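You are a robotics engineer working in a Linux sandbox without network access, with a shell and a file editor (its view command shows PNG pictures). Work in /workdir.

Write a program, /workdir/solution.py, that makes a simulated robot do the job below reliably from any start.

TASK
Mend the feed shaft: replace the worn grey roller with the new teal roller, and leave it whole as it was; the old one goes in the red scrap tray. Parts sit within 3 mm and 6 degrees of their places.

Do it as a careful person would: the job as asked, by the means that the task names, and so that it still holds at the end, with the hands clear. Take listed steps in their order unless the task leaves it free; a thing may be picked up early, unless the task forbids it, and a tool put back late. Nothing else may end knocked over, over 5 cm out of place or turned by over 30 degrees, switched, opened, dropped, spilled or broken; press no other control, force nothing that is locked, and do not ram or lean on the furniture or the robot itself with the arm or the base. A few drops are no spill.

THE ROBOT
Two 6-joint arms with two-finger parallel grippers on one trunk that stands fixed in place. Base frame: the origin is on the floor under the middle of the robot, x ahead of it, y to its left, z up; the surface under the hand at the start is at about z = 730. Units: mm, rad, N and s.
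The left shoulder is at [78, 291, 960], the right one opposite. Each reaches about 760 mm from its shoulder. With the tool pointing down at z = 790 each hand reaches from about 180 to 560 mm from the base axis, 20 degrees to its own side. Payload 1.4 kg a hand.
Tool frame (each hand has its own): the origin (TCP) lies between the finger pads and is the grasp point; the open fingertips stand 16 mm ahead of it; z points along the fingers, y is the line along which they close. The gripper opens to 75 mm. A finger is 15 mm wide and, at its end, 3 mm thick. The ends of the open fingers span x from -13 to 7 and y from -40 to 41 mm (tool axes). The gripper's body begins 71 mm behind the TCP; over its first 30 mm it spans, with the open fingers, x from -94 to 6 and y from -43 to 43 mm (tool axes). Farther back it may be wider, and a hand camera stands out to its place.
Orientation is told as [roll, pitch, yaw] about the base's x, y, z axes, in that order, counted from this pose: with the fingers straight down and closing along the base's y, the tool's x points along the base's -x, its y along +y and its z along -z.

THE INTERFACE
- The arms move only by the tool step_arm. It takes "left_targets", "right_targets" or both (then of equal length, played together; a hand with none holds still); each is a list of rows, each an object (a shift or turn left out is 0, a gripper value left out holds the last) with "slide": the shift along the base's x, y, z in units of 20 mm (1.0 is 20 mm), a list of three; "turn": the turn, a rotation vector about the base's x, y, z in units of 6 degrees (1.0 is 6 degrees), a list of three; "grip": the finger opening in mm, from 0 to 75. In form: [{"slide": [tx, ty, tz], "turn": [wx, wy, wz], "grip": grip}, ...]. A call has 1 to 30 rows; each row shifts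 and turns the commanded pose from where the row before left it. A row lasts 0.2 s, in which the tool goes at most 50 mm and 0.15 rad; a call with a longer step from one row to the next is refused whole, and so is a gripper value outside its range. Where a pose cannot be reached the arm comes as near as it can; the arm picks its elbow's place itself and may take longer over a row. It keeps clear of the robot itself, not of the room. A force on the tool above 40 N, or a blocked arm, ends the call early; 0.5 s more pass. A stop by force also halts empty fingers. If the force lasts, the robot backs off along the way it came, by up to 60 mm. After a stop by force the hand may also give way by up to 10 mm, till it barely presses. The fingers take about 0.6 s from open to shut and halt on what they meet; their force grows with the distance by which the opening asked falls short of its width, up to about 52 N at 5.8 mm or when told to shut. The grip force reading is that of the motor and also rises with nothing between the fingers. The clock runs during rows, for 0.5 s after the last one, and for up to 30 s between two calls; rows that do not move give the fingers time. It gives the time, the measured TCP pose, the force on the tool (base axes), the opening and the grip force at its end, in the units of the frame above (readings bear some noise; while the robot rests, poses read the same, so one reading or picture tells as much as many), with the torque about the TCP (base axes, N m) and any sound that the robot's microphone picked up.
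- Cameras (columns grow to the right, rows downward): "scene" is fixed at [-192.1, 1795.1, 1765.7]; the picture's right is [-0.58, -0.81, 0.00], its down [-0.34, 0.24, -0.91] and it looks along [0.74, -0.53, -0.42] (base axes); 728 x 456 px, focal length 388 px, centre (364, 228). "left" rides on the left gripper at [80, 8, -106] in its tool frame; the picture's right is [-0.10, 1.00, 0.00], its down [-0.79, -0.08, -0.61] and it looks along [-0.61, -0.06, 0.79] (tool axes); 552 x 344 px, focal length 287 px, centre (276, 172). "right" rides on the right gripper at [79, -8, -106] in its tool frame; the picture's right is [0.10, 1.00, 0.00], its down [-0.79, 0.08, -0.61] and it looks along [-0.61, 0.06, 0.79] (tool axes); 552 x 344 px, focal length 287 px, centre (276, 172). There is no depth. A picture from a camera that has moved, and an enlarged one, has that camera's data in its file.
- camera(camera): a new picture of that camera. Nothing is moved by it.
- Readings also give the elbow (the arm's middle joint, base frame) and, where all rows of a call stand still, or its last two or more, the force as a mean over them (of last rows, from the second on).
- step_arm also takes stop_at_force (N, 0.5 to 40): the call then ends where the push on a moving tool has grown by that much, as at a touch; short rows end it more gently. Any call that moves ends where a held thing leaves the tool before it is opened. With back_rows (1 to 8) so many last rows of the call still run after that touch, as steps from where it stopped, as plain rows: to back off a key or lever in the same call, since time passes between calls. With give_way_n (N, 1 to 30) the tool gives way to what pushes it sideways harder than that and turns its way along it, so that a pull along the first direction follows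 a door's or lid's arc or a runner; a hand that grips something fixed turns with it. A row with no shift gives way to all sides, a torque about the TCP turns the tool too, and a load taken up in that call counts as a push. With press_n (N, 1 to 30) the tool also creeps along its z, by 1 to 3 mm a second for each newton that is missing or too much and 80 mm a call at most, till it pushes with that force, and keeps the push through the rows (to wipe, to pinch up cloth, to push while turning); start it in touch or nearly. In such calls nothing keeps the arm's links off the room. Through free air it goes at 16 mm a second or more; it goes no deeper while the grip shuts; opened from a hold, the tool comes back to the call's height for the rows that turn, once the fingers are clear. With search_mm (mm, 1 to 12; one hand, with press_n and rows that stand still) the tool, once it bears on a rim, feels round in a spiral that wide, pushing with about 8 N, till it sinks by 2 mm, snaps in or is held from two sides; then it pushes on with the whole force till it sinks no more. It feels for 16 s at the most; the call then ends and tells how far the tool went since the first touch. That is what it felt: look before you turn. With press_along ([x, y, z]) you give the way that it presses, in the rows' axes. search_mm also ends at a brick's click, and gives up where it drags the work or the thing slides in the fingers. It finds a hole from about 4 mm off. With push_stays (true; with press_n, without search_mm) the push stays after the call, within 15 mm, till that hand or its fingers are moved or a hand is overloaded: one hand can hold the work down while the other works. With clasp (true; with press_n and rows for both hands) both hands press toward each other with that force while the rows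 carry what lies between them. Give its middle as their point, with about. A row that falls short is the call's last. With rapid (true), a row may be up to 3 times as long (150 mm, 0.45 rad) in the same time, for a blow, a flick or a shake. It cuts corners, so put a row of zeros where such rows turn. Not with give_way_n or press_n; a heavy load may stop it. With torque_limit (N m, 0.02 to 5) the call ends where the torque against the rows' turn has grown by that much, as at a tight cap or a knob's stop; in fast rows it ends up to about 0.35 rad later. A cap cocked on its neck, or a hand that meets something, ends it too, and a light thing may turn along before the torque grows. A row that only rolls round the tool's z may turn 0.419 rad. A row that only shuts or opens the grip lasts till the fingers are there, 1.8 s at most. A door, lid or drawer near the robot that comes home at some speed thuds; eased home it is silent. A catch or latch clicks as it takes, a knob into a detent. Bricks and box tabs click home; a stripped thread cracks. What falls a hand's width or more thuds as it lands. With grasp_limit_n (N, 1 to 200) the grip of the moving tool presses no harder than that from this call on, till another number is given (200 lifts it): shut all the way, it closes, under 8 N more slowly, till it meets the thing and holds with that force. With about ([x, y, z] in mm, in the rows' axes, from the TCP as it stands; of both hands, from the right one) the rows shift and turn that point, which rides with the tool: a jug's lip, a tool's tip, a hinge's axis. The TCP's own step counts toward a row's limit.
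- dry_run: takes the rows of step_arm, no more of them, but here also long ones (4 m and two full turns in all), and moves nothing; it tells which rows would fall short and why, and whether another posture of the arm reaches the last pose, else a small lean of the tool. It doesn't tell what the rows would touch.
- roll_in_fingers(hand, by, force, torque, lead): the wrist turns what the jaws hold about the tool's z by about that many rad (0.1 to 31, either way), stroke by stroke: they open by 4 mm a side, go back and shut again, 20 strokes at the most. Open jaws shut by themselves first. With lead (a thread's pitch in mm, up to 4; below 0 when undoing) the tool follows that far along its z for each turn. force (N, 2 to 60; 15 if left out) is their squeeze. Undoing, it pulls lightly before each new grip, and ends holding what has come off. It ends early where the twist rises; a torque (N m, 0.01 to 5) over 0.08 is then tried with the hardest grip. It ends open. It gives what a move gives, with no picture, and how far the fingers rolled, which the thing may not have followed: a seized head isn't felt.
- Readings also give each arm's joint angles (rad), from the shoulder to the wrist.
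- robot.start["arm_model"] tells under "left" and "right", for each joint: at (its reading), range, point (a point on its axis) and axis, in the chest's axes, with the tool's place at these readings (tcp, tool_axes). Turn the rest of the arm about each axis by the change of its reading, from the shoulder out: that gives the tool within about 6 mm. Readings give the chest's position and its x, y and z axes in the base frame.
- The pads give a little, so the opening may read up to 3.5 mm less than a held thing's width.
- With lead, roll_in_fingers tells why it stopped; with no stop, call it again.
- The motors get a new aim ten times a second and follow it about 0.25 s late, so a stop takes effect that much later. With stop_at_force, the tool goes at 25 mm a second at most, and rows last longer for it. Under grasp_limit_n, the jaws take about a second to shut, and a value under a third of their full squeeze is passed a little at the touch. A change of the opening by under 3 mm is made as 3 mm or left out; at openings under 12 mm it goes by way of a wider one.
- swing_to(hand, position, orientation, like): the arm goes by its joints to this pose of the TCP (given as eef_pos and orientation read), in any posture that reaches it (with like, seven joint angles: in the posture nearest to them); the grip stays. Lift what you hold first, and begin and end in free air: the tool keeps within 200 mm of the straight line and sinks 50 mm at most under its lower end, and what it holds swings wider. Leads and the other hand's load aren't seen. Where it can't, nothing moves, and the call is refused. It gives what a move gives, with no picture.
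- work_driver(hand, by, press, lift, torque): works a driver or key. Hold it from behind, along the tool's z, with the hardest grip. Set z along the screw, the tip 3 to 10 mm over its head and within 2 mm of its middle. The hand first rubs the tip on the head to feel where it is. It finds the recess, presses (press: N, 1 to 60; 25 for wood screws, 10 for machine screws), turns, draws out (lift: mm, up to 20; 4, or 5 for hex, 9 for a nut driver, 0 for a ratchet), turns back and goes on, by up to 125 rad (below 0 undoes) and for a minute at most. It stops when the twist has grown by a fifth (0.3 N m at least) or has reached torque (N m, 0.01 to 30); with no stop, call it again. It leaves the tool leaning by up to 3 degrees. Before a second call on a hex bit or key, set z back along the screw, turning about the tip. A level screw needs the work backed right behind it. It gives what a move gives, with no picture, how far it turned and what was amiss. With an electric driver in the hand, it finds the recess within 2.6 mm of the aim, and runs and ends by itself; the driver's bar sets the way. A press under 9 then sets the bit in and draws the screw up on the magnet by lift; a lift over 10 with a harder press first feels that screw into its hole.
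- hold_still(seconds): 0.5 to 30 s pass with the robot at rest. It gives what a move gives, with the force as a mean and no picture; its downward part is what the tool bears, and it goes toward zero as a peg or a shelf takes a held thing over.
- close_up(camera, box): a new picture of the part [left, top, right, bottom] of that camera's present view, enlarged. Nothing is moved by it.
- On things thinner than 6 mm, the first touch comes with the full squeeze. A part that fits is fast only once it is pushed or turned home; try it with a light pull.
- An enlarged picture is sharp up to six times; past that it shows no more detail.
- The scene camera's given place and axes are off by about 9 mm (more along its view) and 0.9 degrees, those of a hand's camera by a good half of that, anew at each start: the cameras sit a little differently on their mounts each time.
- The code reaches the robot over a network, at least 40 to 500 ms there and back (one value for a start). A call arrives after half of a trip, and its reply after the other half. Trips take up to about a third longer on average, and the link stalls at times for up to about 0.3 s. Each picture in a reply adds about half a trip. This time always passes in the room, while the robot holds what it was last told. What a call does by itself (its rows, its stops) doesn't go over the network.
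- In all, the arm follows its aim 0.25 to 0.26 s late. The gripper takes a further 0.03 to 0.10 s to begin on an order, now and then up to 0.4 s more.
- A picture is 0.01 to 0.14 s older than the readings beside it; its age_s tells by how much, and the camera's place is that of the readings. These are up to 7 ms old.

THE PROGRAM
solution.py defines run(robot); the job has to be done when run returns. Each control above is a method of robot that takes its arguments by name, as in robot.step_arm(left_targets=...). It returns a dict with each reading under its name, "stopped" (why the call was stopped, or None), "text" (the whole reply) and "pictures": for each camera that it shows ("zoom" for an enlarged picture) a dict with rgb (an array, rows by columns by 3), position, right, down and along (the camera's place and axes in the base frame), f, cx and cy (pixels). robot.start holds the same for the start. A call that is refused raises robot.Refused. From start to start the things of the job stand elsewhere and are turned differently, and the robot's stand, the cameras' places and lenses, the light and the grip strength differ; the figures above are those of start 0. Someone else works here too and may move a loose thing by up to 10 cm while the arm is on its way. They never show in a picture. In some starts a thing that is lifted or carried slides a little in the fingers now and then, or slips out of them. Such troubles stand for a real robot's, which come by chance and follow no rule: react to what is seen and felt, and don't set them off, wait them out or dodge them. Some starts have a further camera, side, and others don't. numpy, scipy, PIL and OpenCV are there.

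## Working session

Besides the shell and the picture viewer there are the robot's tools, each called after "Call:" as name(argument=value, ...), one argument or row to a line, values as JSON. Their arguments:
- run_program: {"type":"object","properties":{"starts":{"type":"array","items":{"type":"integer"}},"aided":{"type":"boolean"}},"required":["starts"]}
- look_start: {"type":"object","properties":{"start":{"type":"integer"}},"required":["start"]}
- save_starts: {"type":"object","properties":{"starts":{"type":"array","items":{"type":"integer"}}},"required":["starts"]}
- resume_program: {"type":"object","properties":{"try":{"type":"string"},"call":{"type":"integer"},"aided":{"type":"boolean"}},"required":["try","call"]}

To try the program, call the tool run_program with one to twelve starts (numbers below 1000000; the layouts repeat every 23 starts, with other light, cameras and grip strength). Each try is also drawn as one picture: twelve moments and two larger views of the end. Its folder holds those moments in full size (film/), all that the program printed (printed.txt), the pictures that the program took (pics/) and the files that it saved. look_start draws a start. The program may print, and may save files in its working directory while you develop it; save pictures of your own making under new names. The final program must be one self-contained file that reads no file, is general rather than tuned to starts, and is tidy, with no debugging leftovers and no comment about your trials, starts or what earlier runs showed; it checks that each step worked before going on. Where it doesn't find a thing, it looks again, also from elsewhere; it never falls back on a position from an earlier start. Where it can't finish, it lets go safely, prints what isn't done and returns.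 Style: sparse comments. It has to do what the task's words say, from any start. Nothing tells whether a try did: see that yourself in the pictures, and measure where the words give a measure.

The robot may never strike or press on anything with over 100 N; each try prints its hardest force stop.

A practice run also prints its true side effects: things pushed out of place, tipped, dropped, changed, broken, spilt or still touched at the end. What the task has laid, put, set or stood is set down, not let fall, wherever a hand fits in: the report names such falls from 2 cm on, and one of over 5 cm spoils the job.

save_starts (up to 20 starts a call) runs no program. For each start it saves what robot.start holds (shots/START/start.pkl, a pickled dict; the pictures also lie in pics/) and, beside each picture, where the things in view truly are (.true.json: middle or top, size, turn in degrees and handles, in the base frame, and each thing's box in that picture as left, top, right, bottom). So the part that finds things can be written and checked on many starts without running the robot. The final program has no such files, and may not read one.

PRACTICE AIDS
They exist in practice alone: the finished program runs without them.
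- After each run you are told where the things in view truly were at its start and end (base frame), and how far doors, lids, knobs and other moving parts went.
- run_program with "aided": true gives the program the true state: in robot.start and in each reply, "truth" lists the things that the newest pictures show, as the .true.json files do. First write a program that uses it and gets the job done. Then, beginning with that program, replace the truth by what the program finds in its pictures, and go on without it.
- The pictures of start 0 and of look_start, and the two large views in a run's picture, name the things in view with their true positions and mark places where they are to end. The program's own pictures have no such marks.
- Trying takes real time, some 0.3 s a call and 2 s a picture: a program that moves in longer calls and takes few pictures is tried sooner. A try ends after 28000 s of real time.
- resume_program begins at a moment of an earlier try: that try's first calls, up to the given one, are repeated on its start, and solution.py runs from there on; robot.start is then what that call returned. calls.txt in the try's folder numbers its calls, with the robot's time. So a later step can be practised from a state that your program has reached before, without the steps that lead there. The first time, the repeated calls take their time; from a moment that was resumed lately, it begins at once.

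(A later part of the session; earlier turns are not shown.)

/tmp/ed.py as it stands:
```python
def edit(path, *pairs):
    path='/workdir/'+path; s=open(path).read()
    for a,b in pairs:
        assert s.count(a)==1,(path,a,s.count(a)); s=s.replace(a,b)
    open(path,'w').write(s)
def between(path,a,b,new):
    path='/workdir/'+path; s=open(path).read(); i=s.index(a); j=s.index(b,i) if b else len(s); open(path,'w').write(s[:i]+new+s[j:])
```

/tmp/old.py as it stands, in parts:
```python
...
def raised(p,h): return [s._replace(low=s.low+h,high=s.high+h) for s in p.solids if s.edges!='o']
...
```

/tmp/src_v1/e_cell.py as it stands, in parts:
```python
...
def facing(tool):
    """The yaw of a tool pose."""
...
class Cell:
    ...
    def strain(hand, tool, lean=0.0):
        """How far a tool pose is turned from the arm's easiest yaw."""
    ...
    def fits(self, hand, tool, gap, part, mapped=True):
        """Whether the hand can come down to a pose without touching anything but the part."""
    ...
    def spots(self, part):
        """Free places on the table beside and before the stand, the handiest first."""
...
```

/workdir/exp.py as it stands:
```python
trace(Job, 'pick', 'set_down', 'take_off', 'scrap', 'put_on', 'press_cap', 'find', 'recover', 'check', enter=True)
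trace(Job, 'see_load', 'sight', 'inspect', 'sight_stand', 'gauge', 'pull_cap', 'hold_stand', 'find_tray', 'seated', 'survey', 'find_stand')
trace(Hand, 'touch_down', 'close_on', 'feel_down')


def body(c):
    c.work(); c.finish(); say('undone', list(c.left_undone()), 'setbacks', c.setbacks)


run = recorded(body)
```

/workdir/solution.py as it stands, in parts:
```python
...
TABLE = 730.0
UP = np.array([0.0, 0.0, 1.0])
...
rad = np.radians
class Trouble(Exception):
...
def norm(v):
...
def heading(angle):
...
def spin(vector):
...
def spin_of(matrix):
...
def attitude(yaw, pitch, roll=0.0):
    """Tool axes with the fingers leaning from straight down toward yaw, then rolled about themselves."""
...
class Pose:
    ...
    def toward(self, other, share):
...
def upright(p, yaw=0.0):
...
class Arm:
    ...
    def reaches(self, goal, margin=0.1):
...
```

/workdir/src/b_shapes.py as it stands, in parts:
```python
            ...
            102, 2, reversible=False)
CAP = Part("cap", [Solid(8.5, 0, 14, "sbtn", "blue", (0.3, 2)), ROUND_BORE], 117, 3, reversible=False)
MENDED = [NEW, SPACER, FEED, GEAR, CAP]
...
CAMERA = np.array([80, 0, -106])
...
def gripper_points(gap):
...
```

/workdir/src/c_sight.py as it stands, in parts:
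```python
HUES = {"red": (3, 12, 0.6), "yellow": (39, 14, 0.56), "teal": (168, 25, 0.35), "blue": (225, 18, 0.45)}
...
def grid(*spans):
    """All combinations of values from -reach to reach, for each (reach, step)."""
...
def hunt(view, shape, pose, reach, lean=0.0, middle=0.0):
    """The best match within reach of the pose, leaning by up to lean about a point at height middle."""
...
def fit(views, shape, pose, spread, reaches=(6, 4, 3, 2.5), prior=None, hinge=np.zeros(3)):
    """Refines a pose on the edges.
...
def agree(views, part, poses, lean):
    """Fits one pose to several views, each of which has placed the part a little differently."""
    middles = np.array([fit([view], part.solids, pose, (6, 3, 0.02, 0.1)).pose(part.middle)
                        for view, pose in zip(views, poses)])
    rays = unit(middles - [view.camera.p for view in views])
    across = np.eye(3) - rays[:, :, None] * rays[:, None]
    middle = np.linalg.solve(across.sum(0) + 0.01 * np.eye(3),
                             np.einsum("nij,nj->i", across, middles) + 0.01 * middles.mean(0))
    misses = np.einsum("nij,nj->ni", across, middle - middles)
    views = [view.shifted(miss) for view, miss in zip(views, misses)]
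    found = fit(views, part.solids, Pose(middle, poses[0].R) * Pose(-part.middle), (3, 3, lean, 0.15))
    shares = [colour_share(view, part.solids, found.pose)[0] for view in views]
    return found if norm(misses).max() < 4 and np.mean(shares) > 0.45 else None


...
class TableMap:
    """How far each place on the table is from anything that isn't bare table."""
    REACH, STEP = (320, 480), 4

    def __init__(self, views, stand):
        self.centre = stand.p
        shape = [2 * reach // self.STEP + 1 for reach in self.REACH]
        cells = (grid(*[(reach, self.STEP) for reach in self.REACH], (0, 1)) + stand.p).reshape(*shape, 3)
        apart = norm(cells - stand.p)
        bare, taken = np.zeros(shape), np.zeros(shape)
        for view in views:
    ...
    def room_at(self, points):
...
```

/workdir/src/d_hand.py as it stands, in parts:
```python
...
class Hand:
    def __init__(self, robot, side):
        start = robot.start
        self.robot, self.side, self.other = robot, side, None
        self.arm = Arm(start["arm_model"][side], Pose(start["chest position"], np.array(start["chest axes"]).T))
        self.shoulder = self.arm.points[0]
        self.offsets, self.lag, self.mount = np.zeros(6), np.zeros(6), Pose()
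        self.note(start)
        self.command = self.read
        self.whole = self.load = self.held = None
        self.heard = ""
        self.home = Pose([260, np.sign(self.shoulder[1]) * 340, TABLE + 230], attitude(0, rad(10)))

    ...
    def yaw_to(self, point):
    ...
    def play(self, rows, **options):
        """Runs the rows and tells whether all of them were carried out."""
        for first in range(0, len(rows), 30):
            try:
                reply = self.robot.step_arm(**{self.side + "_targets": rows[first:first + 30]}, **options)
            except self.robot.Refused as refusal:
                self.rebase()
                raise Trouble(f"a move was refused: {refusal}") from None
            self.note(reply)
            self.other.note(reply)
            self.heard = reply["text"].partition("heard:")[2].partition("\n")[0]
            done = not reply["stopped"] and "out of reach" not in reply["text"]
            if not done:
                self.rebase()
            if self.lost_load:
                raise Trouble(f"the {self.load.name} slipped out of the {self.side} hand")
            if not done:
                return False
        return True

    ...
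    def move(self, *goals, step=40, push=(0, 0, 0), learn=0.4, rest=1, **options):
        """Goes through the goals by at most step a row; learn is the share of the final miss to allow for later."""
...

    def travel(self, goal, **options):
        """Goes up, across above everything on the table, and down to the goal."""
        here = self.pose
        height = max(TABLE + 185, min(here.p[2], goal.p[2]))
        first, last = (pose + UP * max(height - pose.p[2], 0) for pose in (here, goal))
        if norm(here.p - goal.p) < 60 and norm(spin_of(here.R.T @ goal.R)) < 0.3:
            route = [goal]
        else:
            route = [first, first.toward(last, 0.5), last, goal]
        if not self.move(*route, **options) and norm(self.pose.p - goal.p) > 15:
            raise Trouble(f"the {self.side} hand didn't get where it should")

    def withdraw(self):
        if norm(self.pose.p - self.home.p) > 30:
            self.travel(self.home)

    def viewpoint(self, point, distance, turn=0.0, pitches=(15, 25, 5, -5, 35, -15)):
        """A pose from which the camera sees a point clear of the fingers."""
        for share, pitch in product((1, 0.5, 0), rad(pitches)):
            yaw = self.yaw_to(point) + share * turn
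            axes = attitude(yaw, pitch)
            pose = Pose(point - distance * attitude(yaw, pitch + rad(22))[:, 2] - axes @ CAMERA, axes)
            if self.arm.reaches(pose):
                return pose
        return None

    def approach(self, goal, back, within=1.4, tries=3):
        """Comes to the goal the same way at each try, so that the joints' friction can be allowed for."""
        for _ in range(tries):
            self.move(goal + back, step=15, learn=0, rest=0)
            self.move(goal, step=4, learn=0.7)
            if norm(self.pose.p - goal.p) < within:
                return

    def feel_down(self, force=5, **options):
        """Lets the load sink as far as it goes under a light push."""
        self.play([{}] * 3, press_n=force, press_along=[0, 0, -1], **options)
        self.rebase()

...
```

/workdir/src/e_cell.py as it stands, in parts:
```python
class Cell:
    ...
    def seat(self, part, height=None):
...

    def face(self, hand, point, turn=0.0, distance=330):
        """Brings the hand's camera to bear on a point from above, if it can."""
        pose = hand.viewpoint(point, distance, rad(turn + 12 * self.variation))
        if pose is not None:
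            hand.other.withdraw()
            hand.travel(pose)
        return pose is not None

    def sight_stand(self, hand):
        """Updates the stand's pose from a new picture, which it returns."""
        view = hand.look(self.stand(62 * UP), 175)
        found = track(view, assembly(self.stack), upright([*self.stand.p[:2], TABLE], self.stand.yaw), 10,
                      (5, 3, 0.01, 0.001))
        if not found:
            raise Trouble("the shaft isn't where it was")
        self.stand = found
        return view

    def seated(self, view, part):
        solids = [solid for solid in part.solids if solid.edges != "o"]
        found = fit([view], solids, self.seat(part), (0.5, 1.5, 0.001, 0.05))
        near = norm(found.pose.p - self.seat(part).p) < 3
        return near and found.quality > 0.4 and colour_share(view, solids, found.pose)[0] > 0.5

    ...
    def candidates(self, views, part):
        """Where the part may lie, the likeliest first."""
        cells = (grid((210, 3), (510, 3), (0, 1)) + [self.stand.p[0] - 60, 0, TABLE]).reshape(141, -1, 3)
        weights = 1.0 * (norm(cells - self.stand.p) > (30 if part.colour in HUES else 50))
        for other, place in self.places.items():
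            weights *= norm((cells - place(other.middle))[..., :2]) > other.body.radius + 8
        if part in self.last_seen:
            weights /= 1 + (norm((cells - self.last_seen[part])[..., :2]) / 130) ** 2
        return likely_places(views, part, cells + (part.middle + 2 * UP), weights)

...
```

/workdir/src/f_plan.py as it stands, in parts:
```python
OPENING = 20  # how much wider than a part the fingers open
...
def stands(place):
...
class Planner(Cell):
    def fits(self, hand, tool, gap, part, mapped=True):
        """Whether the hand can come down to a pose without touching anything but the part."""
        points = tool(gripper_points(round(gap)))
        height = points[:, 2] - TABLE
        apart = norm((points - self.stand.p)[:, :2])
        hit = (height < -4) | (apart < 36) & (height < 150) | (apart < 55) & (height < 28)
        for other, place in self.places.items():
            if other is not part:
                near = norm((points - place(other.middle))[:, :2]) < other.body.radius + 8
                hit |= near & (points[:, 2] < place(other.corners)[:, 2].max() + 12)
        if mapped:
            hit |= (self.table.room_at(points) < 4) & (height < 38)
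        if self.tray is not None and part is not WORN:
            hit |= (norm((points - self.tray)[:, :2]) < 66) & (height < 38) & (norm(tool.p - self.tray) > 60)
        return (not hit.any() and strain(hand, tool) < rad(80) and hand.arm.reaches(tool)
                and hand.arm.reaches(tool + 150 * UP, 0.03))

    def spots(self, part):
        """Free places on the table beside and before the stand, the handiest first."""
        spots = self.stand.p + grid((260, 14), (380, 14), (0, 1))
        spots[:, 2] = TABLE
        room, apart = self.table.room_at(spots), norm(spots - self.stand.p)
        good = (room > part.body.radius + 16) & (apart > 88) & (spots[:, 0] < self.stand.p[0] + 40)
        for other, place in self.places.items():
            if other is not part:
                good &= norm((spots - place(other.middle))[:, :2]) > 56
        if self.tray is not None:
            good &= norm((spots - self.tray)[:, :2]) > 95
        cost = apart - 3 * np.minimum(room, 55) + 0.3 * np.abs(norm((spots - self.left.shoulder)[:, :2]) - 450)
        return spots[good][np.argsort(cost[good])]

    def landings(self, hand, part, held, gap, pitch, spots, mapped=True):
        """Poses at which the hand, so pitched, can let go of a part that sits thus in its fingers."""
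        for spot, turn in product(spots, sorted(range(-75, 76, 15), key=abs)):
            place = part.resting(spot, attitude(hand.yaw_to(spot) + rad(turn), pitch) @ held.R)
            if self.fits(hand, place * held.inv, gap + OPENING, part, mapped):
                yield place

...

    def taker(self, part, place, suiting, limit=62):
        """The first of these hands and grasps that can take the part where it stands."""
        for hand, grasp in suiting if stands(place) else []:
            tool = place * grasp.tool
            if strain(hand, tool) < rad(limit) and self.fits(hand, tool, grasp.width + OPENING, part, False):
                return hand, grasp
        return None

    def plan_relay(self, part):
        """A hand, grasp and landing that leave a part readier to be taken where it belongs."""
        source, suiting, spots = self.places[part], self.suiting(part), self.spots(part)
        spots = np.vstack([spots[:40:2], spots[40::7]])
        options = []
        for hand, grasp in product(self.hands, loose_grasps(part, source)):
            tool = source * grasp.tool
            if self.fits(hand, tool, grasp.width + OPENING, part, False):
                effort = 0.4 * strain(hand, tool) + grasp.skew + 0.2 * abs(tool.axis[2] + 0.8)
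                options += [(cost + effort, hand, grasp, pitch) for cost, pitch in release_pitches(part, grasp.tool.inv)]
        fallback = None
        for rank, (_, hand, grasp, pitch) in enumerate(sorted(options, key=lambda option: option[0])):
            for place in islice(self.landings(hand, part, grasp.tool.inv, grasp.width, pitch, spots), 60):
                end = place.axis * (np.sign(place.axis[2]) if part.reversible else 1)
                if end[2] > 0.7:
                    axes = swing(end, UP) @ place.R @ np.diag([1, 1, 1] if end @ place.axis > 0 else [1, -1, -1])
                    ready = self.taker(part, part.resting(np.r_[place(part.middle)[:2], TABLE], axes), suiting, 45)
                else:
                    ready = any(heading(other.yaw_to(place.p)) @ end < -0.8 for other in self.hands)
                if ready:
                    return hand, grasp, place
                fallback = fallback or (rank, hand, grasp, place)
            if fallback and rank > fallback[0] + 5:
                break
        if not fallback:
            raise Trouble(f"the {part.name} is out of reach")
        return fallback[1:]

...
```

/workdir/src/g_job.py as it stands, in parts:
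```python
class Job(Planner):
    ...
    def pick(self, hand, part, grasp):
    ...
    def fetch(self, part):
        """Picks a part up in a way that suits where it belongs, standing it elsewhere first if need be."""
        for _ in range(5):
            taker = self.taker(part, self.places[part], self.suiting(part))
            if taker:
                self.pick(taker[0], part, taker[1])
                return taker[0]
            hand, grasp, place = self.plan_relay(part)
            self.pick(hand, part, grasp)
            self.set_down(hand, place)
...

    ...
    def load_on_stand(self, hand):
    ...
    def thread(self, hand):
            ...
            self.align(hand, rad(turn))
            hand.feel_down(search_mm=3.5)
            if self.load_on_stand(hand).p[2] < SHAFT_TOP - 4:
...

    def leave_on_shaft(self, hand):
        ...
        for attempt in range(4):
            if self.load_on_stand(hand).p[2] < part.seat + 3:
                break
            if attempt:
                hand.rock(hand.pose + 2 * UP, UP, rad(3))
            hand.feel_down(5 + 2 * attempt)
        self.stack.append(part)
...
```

View /workdir/v/a.png

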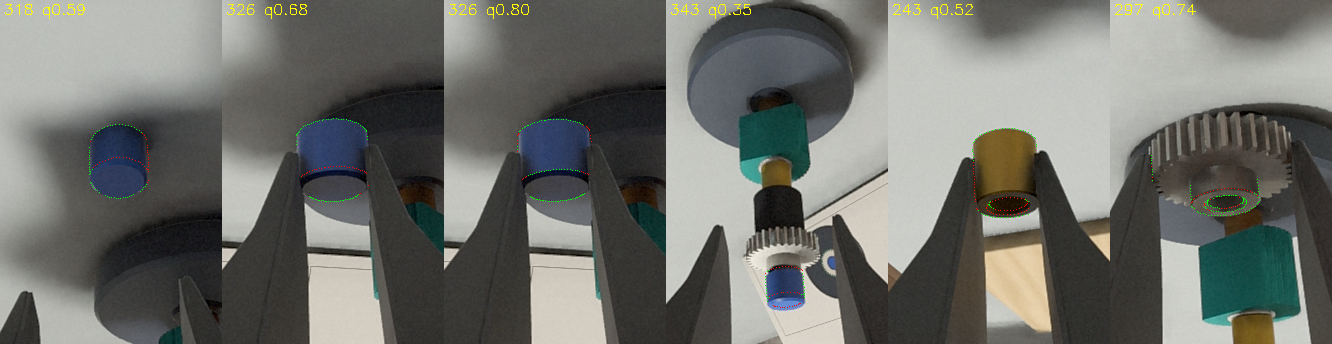

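```bash
cd /workdir && stat -c '%y %n' runs/037_start0/solution.py runs/037_start0/rec.pkl runs/037_start0/film.png runs/037_start2/rec.pkl runs/037_start2/film.png | cut -c12-19,36-; python3 - <<'E'
import sys; sys.path.insert(0,'/tmp')
from ed import *
edit('src/b_shapes.py',('"sbtn", "blue"','"sbt", "blue"'))
between('src/d_hand.py','    def travel(','    def withdraw','''    def raised(self, pose, height):
        """The pose lifted to a height, with the fingers leaning outward as far as the reach demands."""
        hinge = heading(self.yaw_to(pose.p) - np.pi / 2)
        poses = [Pose(pose.p + UP * max(height - pose.p[2], 0), spin(hinge * lean) @ pose.R) for lean in rad([0, 12, 24, 40])]
        return next((pose for pose in poses if self.arm.reaches(pose, 0.06)), poses[0])

    def travel(self, goal):
        """Goes up, across above everything on the table, and down to the goal."""
        for _ in range(2):
            here = self.pose
            height = max(TABLE + 185, min(here.p[2], goal.p[2]))
            first, last = self.raised(here, height), self.raised(goal, height)
            near = norm(here.p - goal.p) < 60 and norm(spin_of(here.R.T @ goal.R)) < 0.3
            route = [goal] if near else [first, self.raised(first.toward(last, 0.5), height), last, goal]
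            if self.move(*route) or norm(self.pose.p - goal.p) < 15:
                return
            if self.blocked:
                break
        raise Trouble(f"the {self.side} hand didn't get where it should")

''')
edit('src/d_hand.py',('''            done = not reply["stopped"] and''','''            self.blocked = bool(reply["stopped"])
            done = not self.blocked and'''),('''        self.heard = ""
''','''        self.heard, self.blocked = "", False
'''),
('''    def feel_down(self, force=5, **options):
        """Lets the load sink as far as it goes under a light push."""
        self.play([{}] * 3,''','''    def feel_down(self, force, depth=0, **options):
        """Lets the load sink as far as it goes under a light push."""
        self.play([{}] * min(3 + int(depth / 2.5), 30),'''))
between('src/d_hand.py','    def viewpoint(','    def approach','''    def viewpoints(self, point, distance, turn):
        """Poses from which the camera sees a point clear of the fingers."""
        for share, pitch in product((1, 0.5, 0), rad([15, 25, 5, -5, 35, -15])):
            yaw = self.yaw_to(point) + share * turn
            axes = attitude(yaw, pitch)
            pose = Pose(point - distance * attitude(yaw, pitch + rad(22))[:, 2] - axes @ CAMERA, axes)
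            if self.arm.reaches(pose):
                yield pose

''')
between('src/e_cell.py','    def face(','    def sight_stand','''    def unknown_ground(self, points):
        """Which points are over something other than table or tray that may be tall, being as far off as the stand."""
        far = norm(points[:, :2]) > norm(self.stand.p[:2]) - 20
        tray = norm((points - self.tray)[:, :2]) < 100 if self.tray is not None else np.zeros_like(far)
        return far & ~tray & (self.table.room_at(points) < 4)

    def face(self, hand, point, turn=0.0, distance=330):
        """Brings the hand's camera to bear on a point from above, if it can."""
        for away in (distance, 410, 490):
            for pose in hand.viewpoints(point, away, rad(turn + 12 * self.variation)):
                points = pose(gripper_points(75))
                if not (self.unknown_ground(points) & (points[:, 2] < TABLE + 285)).any():
                    hand.other.withdraw()
                    hand.travel(pose)
                    return True
        return False

''')
edit('src/e_cell.py',("found = fit([view], solids, self.seat(part), (0.5, 1.5, 0.001, 0.05))\n        near = norm(found.pose.p - self.seat(part).p) < 3",
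"found = fit([view], solids, hunt(view, solids, self.seat(part), 2), (0.5, 1.5, 0.001, 0.05))\n        near = norm(found.pose.p - self.seat(part).p) < 4"),
('''        cells = (grid((210, 3), (510, 3), (0, 1)) + [self.stand.p[0] - 60, 0, TABLE]).reshape(141, -1, 3)
        weights = 1.0 * (norm(cells - self.stand.p) > (30 if part.colour in HUES else 50))
''','''        cells = (grid((270, 3), (570, 3), (0, 1)) + [470, 0, TABLE]).reshape(181, -1, 3)
        weights = 1.0 * (norm(cells - self.stand.p) > (30 if part.colour in HUES else 50))
        weights *= np.min([norm((cells - hand.shoulder)[..., :2]) for hand in self.hands], 0) < 690
'''))
edit('src/c_sight.py',("norm(misses).max() < 4 and","norm(misses).max() < 5 and"),("REACH, STEP = (320, 480), 4","REACH, STEP = (360, 480), 4"))
edit('src/f_plan.py',("            hit |= (self.table.room_at(points) < 4) & (height < 38)\n","            hit |= (self.table.room_at(points) < 4) & (height < 38) | self.unknown_ground(points)\n"),
("hand.arm.reaches(tool + 150 * UP, 0.03))","hand.arm.reaches(tool + 60 * UP, 0.05))"),
("(spots[:, 0] < self.stand.p[0] + 40)","(norm(spots[:, :2]) < norm(self.stand.p[:2]) + 40)"),
('''        for spot, turn in product(spots, sorted(range(-75, 76, 15), key=abs)):
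''','''        options = sorted(product(range(len(spots)), range(-75, 76, 15)), key=lambda pair: pair[0] + pair[1] ** 2 / 50)
        for index, turn in options:
            spot = spots[index]
'''))
between('src/f_plan.py','    def taker(','    def plan_relay','''    def taker(self, part, place, suiting, limit=70):
        """The first of these hands and grasps that can take the part where it stands, and the part's pose."""
        options = [(hand, grasp, place) for hand, grasp in suiting if stands(place)]
        if not part.keyed:
            options = [(hand, grasp, upright(place.p, hand.yaw_to(place.p) + rad(turn) - facing(grasp.tool)))
                       for hand, grasp, _ in options[:1] for turn in sorted(range(-60, 61, 15), key=abs)]
        for most, (hand, grasp, place) in product((40, limit), options):
            tool = place * grasp.tool
            if strain(hand, tool) < rad(most) and self.fits(hand, tool, grasp.width + OPENING, part, False):
                return hand, grasp, place
        return None

''')
edit('src/g_job.py',('''                self.pick(taker[0], part, taker[1])
                return taker[0]
''','''                hand, grasp, self.places[part] = taker
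                self.pick(hand, part, grasp)
                return hand
'''),("hand.feel_down(search_mm=3.5)","hand.feel_down(5, search_mm=3.5)"),
('''            if self.load_on_stand(hand).p[2] < part.seat + 3:
                break
''','''            depth = self.load_on_stand(hand).p[2] - part.seat
            if depth < 3:
                break
'''),("hand.feel_down(5 + 2 * attempt)","hand.feel_down(5 + 2 * attempt, depth)"))
s=open('/workdir/exp_main.py').read()
s=s.replace("def body(c):\n","def body(c):\n    c.most = 6\n"); open('/workdir/exp_main.py','w').write(s.replace("    c.most = 6\n",""))
E
cat > /tmp/prof.py <<'E'
import cProfile,pstats,sys
G={}; exec(compile(open('/workdir/solution.py').read(),'sol','exec'),G)
spy=G['Spy'](None,(sys.argv[1],int(sys.argv[2]))); spy.past=spy.past[:int(sys.argv[3])-int(sys.argv[2])]
def go():
    try: G['body'](spy.job)
    except G['Done']: pass
cProfile.run('go()','/tmp/p.out'); pstats.Stats('/tmp/p.out').sort_stats('cumtime').print_stats('sol',22)
E
cp exp_main.py exp.py; ./build.sh devlib.py exp.py; python3 /tmp/prof.py runs/037_start0 0 41 | cut -c1-120 | grep -v '^$'
```

```text
20:44:52 runs/037_start0/solution.py
21:42:38 runs/037_start0/rec.pkl
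00:00:00 runs/037_start0/film.png
21:07:54 runs/037_start2/rec.pkl
00:00:00 runs/037_start2/film.png
[36]    survey  <[498.5 108.1 730. ] tilt [0. 0.] yaw 141> [486.39 326.86 734.  ] 5 q [0.79 0.8  0.82]
[36] find teal
[40]    inspect True <[ 421.7 -131.1  737.2] tilt [-0.   0.1] yaw 161> q [0.23 0.15 0.18]
[40] take_off cap
Mon Dec 28 21:52:30 2026    /tmp/p.out
         13666976 function calls (13506429 primitive calls) in 115.434 seconds
   Ordered by: cumulative time
   List reduced from 613 to 148 due to restriction <'sol'>
   List reduced from 148 to 22 due to restriction <22>
   ncalls  tottime  percall  cumtime  percall filename:lineno(function)
        1    0.000    0.000  115.434  115.434 sol:1872(body)
        1    0.000    0.000  115.434  115.434 sol:1633(work)
        3    0.000    0.000  115.434   38.478 sol:1592(step)
      4/3    0.003    0.001  115.434   38.478 sol:1843(wrapped)
     1619   22.432    0.014   92.287    0.057 sol:461(match)
      180    0.086    0.000   72.745    0.404 sol:479(hunt)
        1    0.003    0.003   69.158   69.158 sol:954(survey)
        1    0.000    0.000   46.205   46.205 sol:1121(find)
        1    0.000    0.000   46.204   46.204 sol:1103(inspect)
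        1    0.006    0.006   45.718   45.718 sol:642(recognise)
        1    0.001    0.001   37.941   37.941 sol:971(calibrate)
    13542   37.087    0.003   37.087    0.003 sol:369(project)
       20    0.001    0.000   32.766    1.638 sol:543(track)
     2035    0.079    0.000   21.806    0.011 sol:454(seen_edges)
     1989    0.253    0.000   19.416    0.010 sol:293(outline)
        1    0.067    0.067   12.570   12.570 sol:551(search)
        1    0.000    0.000   11.631   11.631 sol:1003(turn_stand)
    21291    0.406    0.000   11.465    0.001 sol:287(in_sight)
        1    0.000    0.000   10.764   10.764 sol:656(best_turn)
      792    0.012    0.000   10.762    0.014 sol:659(<genexpr>)
   191342    4.722    0.000   10.615    0.000 sol:247(covered)
     2913    5.662    0.002   10.076    0.003 sol:385(shows)
```

```bash
cd /workdir && ls && wc -l src/*.py && cat build.sh && nproc && free -g && ls runs | tail -8
```

```text
build.sh
devlib.py
devlib_old.py
exp.py
exp_main.py
explib.py
kin.py
lib.py
mont.py
pics
rp.py
rp_old.py
runs
shots
solution.py
src
start0
v
vis0.py
  150 src/a_base.py
  202 src/b_shapes.py
  338 src/c_sight.py
  221 src/d_hand.py
  214 src/e_cell.py
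  171 src/f_plan.py
  356 src/g_job.py
 1652 total
#!/bin/bash
# usage: build.sh [extra files appended]
cd /workdir
python3 - "$@" <<'PY'
import sys,glob
parts=[open(f).read().strip('\n') for f in sorted(glob.glob('src/*.py'))]
open('lib.py','w').write('\n\n\n'.join(parts)+'\n')
open('solution.py','w').write('\n\n\n'.join(parts+[open(f).read().strip('\n') for f in sys.argv[1:]])+'\n')
PY
python3 -c "import solution"
2
               total        used        free      shared  buff/cache   available
Mem:               3           0           3           0           0           3
Swap:              0           0           0
031_start0
032_start1
033_start1
034_start1
035_start1
036_start1
037_start0
037_start2
```

```bash
cd /workdir && cat src/a_base.py src/b_shapes.py
```

```text
"""Replace the worn roller of the feed shaft and put the shaft together again.

World frame: the robot's base frame, with each arm's joint errors calibrated out by sight.
A part's frame has its origin at the middle of its lower end, z along its axis and x toward its flat.
"""
from collections import namedtuple
from copy import copy
from dataclasses import dataclass
from functools import cached_property, lru_cache, partial
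from itertools import combinations, islice, product

import cv2
import numpy as np
from scipy.optimize import least_squares
from scipy.spatial import ConvexHull, KDTree
from scipy.spatial.transform import Rotation

TABLE = 730.0
UP = np.array([0.0, 0.0, 1.0])
JOINTS = [0, 1, 3, 4, 5, 6]
JOINT_STIFFNESS = np.array([300, 300, 300, 22, 22, 22.0])  # N m / rad
rad = np.radians


class Trouble(Exception):
    pass


def norm(v):
    return np.linalg.norm(v, axis=-1)


def unit(v):
    return v / np.maximum(norm(v), 1e-9)[..., None]


def wrap(angle):
    return (angle + np.pi) % (2 * np.pi) - np.pi


def heading(angle):
    return np.array([np.cos(angle), np.sin(angle), 0.0])


def bearing(v):
    return np.arctan2(v[1], v[0])


def spin(vector):
    return cv2.Rodrigues(np.asarray(vector, float))[0]


def spin_of(matrix):
    return Rotation.from_matrix(matrix).as_rotvec()


def swing(a, b):
    """The smallest rotation that takes direction a to direction b."""
    axis = np.cross(a, b)
    return spin(unit(axis) * np.arctan2(norm(axis), a @ b))


def attitude(yaw, pitch, roll=0.0):
    """Tool axes with the fingers leaning from straight down toward yaw, then rolled about themselves."""
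    return spin(UP * yaw) @ spin([0, -pitch, 0]) @ np.diag([-1.0, 1, -1]) @ spin(UP * roll)


class Pose:
    def __init__(self, p=(0, 0, 0), R=np.eye(3)):
        self.p, self.R = np.array(p, float), np.array(R, float)

    def __call__(self, points):
        return np.asarray(points, float) @ self.R.T + self.p

    def __mul__(self, other):
        return Pose(self(other.p), self.R @ other.R)

    def __add__(self, shift):
        return Pose(self.p + shift, self.R)

    def __sub__(self, shift):
        return Pose(self.p - shift, self.R)

    @property
    def inv(self):
        return Pose(-self.p @ self.R, self.R.T)

    @property
    def axis(self):
        return self.R[:, 2]

    @property
    def yaw(self):
        return bearing(swing(self.axis, UP) @ self.R[:, 0])

    def nudged(self, x):
        """Shifted by x[:3] and turned by x[3:], both in its own axes."""
        return self * Pose(x[:3], spin(x[3:]))

    def toward(self, other, share):
        return Pose(self.p + share * (other.p - self.p), spin(share * spin_of(other.R @ self.R.T)) @ self.R)


def upright(p, yaw=0.0):
    return Pose(p, spin(UP * yaw))


class Arm:
    def __init__(self, model, chest):
        self.at = np.array(model["at"])[JOINTS]
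        self.low, self.high = np.array(model["range"])[JOINTS].T
        self.points = chest(model["point"])[JOINTS]
        self.axes = unit(np.array(model["axis"])[JOINTS] @ chest.R.T)
        self.tool = chest * Pose(model["tcp"], Rotation.from_matrix(np.array(model["tool_axes"]).T).as_matrix())

    def forward(self, q):
        """The tool's pose and its Jacobian."""
        link, points, axes = Pose(), [], []
        for point, axis, angle in zip(self.points, self.axes, q - self.at):
            points.append(link(point))
            axes.append(link.R @ axis)
            turn = spin(axis * angle)
            link = link * Pose(point - turn @ point, turn)
        tool = link * self.tool
        return tool, np.hstack([np.cross(axes, tool.p - points), axes]).T

    def inverse(self, goal):
        """Joint angles for a pose, and by how much they miss it."""
        q = self.at.copy()
        q[0] += self.axes[0][2] * wrap(bearing(goal.p - self.points[0]) - bearing(self.points[3] - self.points[0]))
        q[3:] = 0.7, np.pi / 2, 0
        weight = np.array([1, 1, 1, 200, 200, 200])
        for _ in range(30):
            tool, jacobian = self.forward(q)
            miss = weight * np.r_[goal.p - tool.p, spin_of(goal.R @ tool.R.T)]
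            if norm(miss) < 0.02:
                break
            jacobian = jacobian * weight[:, None]
            step = np.linalg.solve(jacobian.T @ jacobian + 20 * np.eye(6), jacobian.T @ miss)
            q = np.clip(q + step * min(1, 0.5 / np.abs(step).max()), self.low, self.high)
        return q, norm(miss)

    def reaches(self, goal, margin=0.1):
        wrist = goal.p - 210 * goal.axis
        if wrist[0] < 215 and abs(wrist[1]) < 290 or norm((wrist - self.points[0])[:2]) > 530:
            return False
        q, miss = self.inverse(goal)
        return miss < 1 and min((q - self.low).min(), (self.high - q).min()) > margin


# edges names the outlines to rely on: s sides, b bottom, t top, n near rim of an end, c corners of the flat, o a bore's mouth
Solid = namedtuple("Solid", "radius low high edges colour bevels flat", defaults=(None, (0, 0), np.inf))
ROUND_BORE, KEYED_BORE = Solid(4.3, 0, 0, "o"), Solid(4.3, 0, 0, "o", flat=3.3)


@dataclass(eq=False)
class Part:
    name: str
    solids: list
    seat: float  # height of its lower end above the table when on the shaft
    hold: float  # height of the fingertips on it
    pitch: float = rad(30)
    reversible: bool = True

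    def __post_init__(self):
        self.body = self.solids[0]
        self.colour = next(solid.colour for solid in self.solids if solid.colour)
        self.length = max(solid.high for solid in self.solids)
        self.middle = UP * self.length / 2
        self.flatted = self.body.flat < self.body.radius
        self.keyed = any(solid.flat < solid.radius for solid in self.solids)

    @cached_property
    def corners(self):
        return np.vstack([section(solid)[0][::5] + z * UP for solid in self.solids for z in (solid.low, solid.high)])

    def resting(self, point, axes):
        """Its pose when it touches a level surface with its middle above a point of it."""
        return Pose(point - np.r_[(axes @ self.middle)[:2], (self.corners @ axes[2]).min()], axes)

    def rests(self):
        """The ways in which it can be turned when it lies still."""
        turns = [spin(UP * yaw) for yaw in rad(np.arange(0, 360, 15))]
        ends = [np.eye(3)] + [spin([np.pi, 0, 0])] * (not self.reversible)
        sides = [spin([0, -np.pi / 2, 0])] + [spin([0, np.pi / 2, 0])] * self.flatted
        return (turns if self.flatted else ends) + [turn @ side for side in sides for turn in turns]


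def bored(solids, bore):
    return solids + [bore, bore._replace(low=solids[-1].high, high=solids[-1].high)]


def roller(name, colour):
    solids = [Solid(18, 0.5, 29.5, "sbtnc", colour, flat=10), Solid(8.4, 29.5, 30, "t", None, (0, 0.4))]
    return Part(name, bored(solids, KEYED_BORE), 30, 11, rad(36))


WORN, NEW = roller("worn grey roller", "grey"), roller("new teal roller", "teal")
SPACER = Part("spacer", bored([Solid(7.5, 0, 16, "sbt", "yellow", (0.3, 0.5))], ROUND_BORE), 60, 4)
FEED = Part("feed roller", bored([Solid(12, 0.7, 25.3, "sbt", "black", (0.9, 0.9)),
                                  Solid(8, 25.3, 26, "tn", None, (0, 0.4))], ROUND_BORE), 76, 8)
GEAR = Part("gear", bored([Solid(16.9, 0, 8, "s"), Solid(8, 8, 14, "stn", "grey", (0, 0.4))], KEYED_BORE),
            102, 2, reversible=False)
CAP = Part("cap", [Solid(8.5, 0, 14, "sbt", "blue", (0.3, 2)), ROUND_BORE], 117, 3, reversible=False)
MENDED = [NEW, SPACER, FEED, GEAR, CAP]

BASE_TOP, SHAFT_TOP = 18.0, 124.0
STAND = [Solid(45, 2, BASE_TOP, "st", "dark", (0, 2.5)), Solid(11, BASE_TOP, 20, ""), Solid(7.5, 20, 30, "")]

# a finger's corners as (x, thickness, z) in tool axes
FINGER_EDGES = [[(5.3, 0, 16), (-5.4, 0, 16), (-19.5, 0, -0.6), (-34.3, 0, -26.2)],
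                [(5.3, 0, 16), (5.7, 2.66, 16), (5.85, 7.57, -11.5), (5.8, 19.1, -38.6)]]
FINGER_BLOCKS = [[(6, 3, 16), (-6, 3, 16), (-20, 5, 0), (6, 8, -12), (-38, 14, -27), (6, 15, -27)],
                 [(-38, 14, -27), (6, 15, -27), (-95, 20, -49), (6, 38, -52), (-95, 38, -60)]]
TIP = np.array([5.5, 0, 16])
CAMERA = np.array([80, 0, -106])
CAMERA_BLOCK = [(x, y, z) for x, z in ((0, -100), (0, -130), (96, -88), (96, -124)) for y in (-24, 24)]
PALM = [(x, y, z) for x in (-95, 8) for y in (-75, 75) for z in (-100, -54)]


def assembly(parts):
    """The stand with these parts on its shaft."""
    solids = [s._replace(low=s.low + part.seat, high=s.high + part.seat)
              for part in parts for s in part.solids if s.edges != "o"]
    bare = solids[-1].high if solids else STAND[-1].high
    return STAND + solids + [Solid(4, bare, SHAFT_TOP - 1.5, "st", flat=3)] * (bare < SHAFT_TOP)


def unkeyed(solids):
    """The same solids without the outlines that depend on their turn."""
    return [solid._replace(edges="") if solid.flat < solid.radius else solid for solid in solids]


@lru_cache(None)
def section(solid):
    """Points round a solid's cross-section and the outward normals there."""
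    corner = np.arccos(min(solid.flat / solid.radius, 1))
    angle = np.linspace(corner, 2 * np.pi - corner, 180)
    normals = np.c_[np.cos(angle), np.sin(angle), 0 * angle]
    rim = solid.radius * normals
    if corner:
        rim = np.vstack([rim, np.linspace(rim[-1], rim[0], 70)])
        normals = np.vstack([normals, np.tile([1.0, 0, 0], (70, 1))])
    return rim, normals


def covered(points, eye, solid):
    way = eye - points
    ends = (np.array([[solid.low + 0.3], [solid.high - 0.3]]) - points[:, 2]) / (way[:, 2] + 1e-9)
    first, last = np.maximum(ends.min(0), 0), ends.max(0)
    nearest = -(points * way)[:, :2].sum(1) / (way[:, :2] ** 2).sum(1)
    at = points + np.clip(nearest, first, np.maximum(first, last))[:, None] * way
    return (last > first) & (norm(at[:, :2]) < solid.radius + 0.5)


def solid_edges(solid, eye, step):
    rim, normals = section(solid)
    along = np.cross(UP, normals)
    ahead = ((eye - rim) * normals).sum(1)
    facing = ahead > 0
    turning = facing != np.roll(facing, 1)
    usable = np.arange(len(rim)) % max(1, round(step * 29 / solid.radius)) == 0
    if solid.edges == "o":
        out = UP if solid.high else -UP
        above = eye @ out - solid.high
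        usable &= above > 0.2 * norm(eye)
        key = norm(rim) < solid.radius - 0.01
        mouth, sunk = usable & ~key, usable & (key | (above > ahead))
        points = np.vstack([(rim + 0.7 * normals)[mouth], (rim - 0.7 * out)[sunk]]) + solid.high * UP
        return points, np.vstack([along[mouth], along[sunk]])
    usable &= ~np.any([np.roll(turning, shift) for shift in range(-4, 4)], 0)
    lines = turning & ("s" in solid.edges)
    if "c" in solid.edges:
        lines[[0, 180]] |= facing[[0, 180]]
    low, high = solid.low + solid.bevels[0] + 0.7, solid.high - solid.bevels[1] - 0.7
    points = [(rim[lines, None] + np.arange(low, high, step)[:, None] * UP).reshape(-1, 3)]
    tangents = [np.tile(UP, (len(points[0]), 1))]
    for mark, height, sign, bevel in zip("bt", (solid.low, solid.high), (-1, 1), solid.bevels):
        above = sign * (eye[2] - height)
        keep = usable & (mark in solid.edges) & ((facing != (above > 0)) | (above > 0) & ("n" in solid.edges))
        inner = ((ahead + above > 0) != (above > 0))[:, None]
        points.append((rim + height * UP - bevel * np.where(inner, normals, sign * UP))[keep])
        tangents.append(along[keep])
    return np.vstack(points), np.vstack(tangents)


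def in_sight(points, eye, solid, solids):
    """Which points of one solid the others leave visible."""
    others = [other for other in solids if other is not solid and "o" not in (solid.edges, other.edges)]
    return ~np.any([covered(points, eye, other) for other in others] + [np.zeros(len(points), bool)], 0)


def outline(solids, eye, step):
    """Points on the visible edges of stacked cylinders, and the tangents there."""
    points, tangents = [], []
    for solid in solids:
        marks, along = solid_edges(solid, eye, step)
        seen = in_sight(marks, eye, solid, solids)
        points.append(marks[seen])
        tangents.append(along[seen])
    return np.vstack(points), np.vstack(tangents)


def patches(solids, eye):
    """For each coloured solid, its colour and visible points on its surface."""
    for solid in solids:
        if solid.colour:
            radius = min(solid.radius, solid.flat)
            ring = radius * np.array([heading(bearing(eye) + a) for a in (-0.6, 0, 0.6, -1.6, 1.6)])
            points = np.vstack([ring[:3] + UP * (solid.low + k * (solid.high - solid.low)) for k in (0.3, 0.7)]
                               + [0.85 * ring + UP * solid.high])
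            points = points[in_sight(points, eye, solid, solids)]
            if len(points):
                yield solid.colour, points


def finger_outline(gap, eye, step):
    points, tangents = [], []
    for side in (-1, 1):
        for corners in FINGER_EDGES[int(side * eye[1] > gap / 2 - 8):]:
            corners = (np.array(corners) + [0, gap / 2, 0]) * [1, side, 1]
            for a, b in zip(corners, corners[1:]):
                share = np.linspace(0.15, 0.85, 2 + int(norm(b - a) / 3))[:, None]
                points.append(a + share * (b - a))
                tangents.append(unit(b - a) + 0 * share)
    return np.vstack(points), np.vstack(tangents)


def gripper_corners(gap):
    blocks = [np.array(CAMERA_BLOCK), np.array(PALM)]
    for block in map(np.array, FINGER_BLOCKS):
        block = np.vstack([block, block * [1, 0, 1]]) + [0, gap / 2, 0]
        blocks += [block, block * [1, -1, 1]]
    return blocks


def gripper_blocks(pose, gap):
    """The gripper as convex blocks, its camera first, each given by its bounding planes."""
    return [ConvexHull(pose(block)).equations for block in gripper_corners(gap)]


@lru_cache(None)
def gripper_points(gap):
    points = [a + share * (b - a) for block in gripper_corners(gap) for a, b in combinations(block, 2)
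              for share in np.linspace(0, 1, 2 + int(norm(b - a) / 15))]
    return np.array(points)


def tip_at(point, yaw, pitch):
    """The tool pose that puts the lowest corners of the fingers on either side of a point."""
    axes = attitude(yaw, pitch)
    return Pose(point - axes @ TIP, axes)
```

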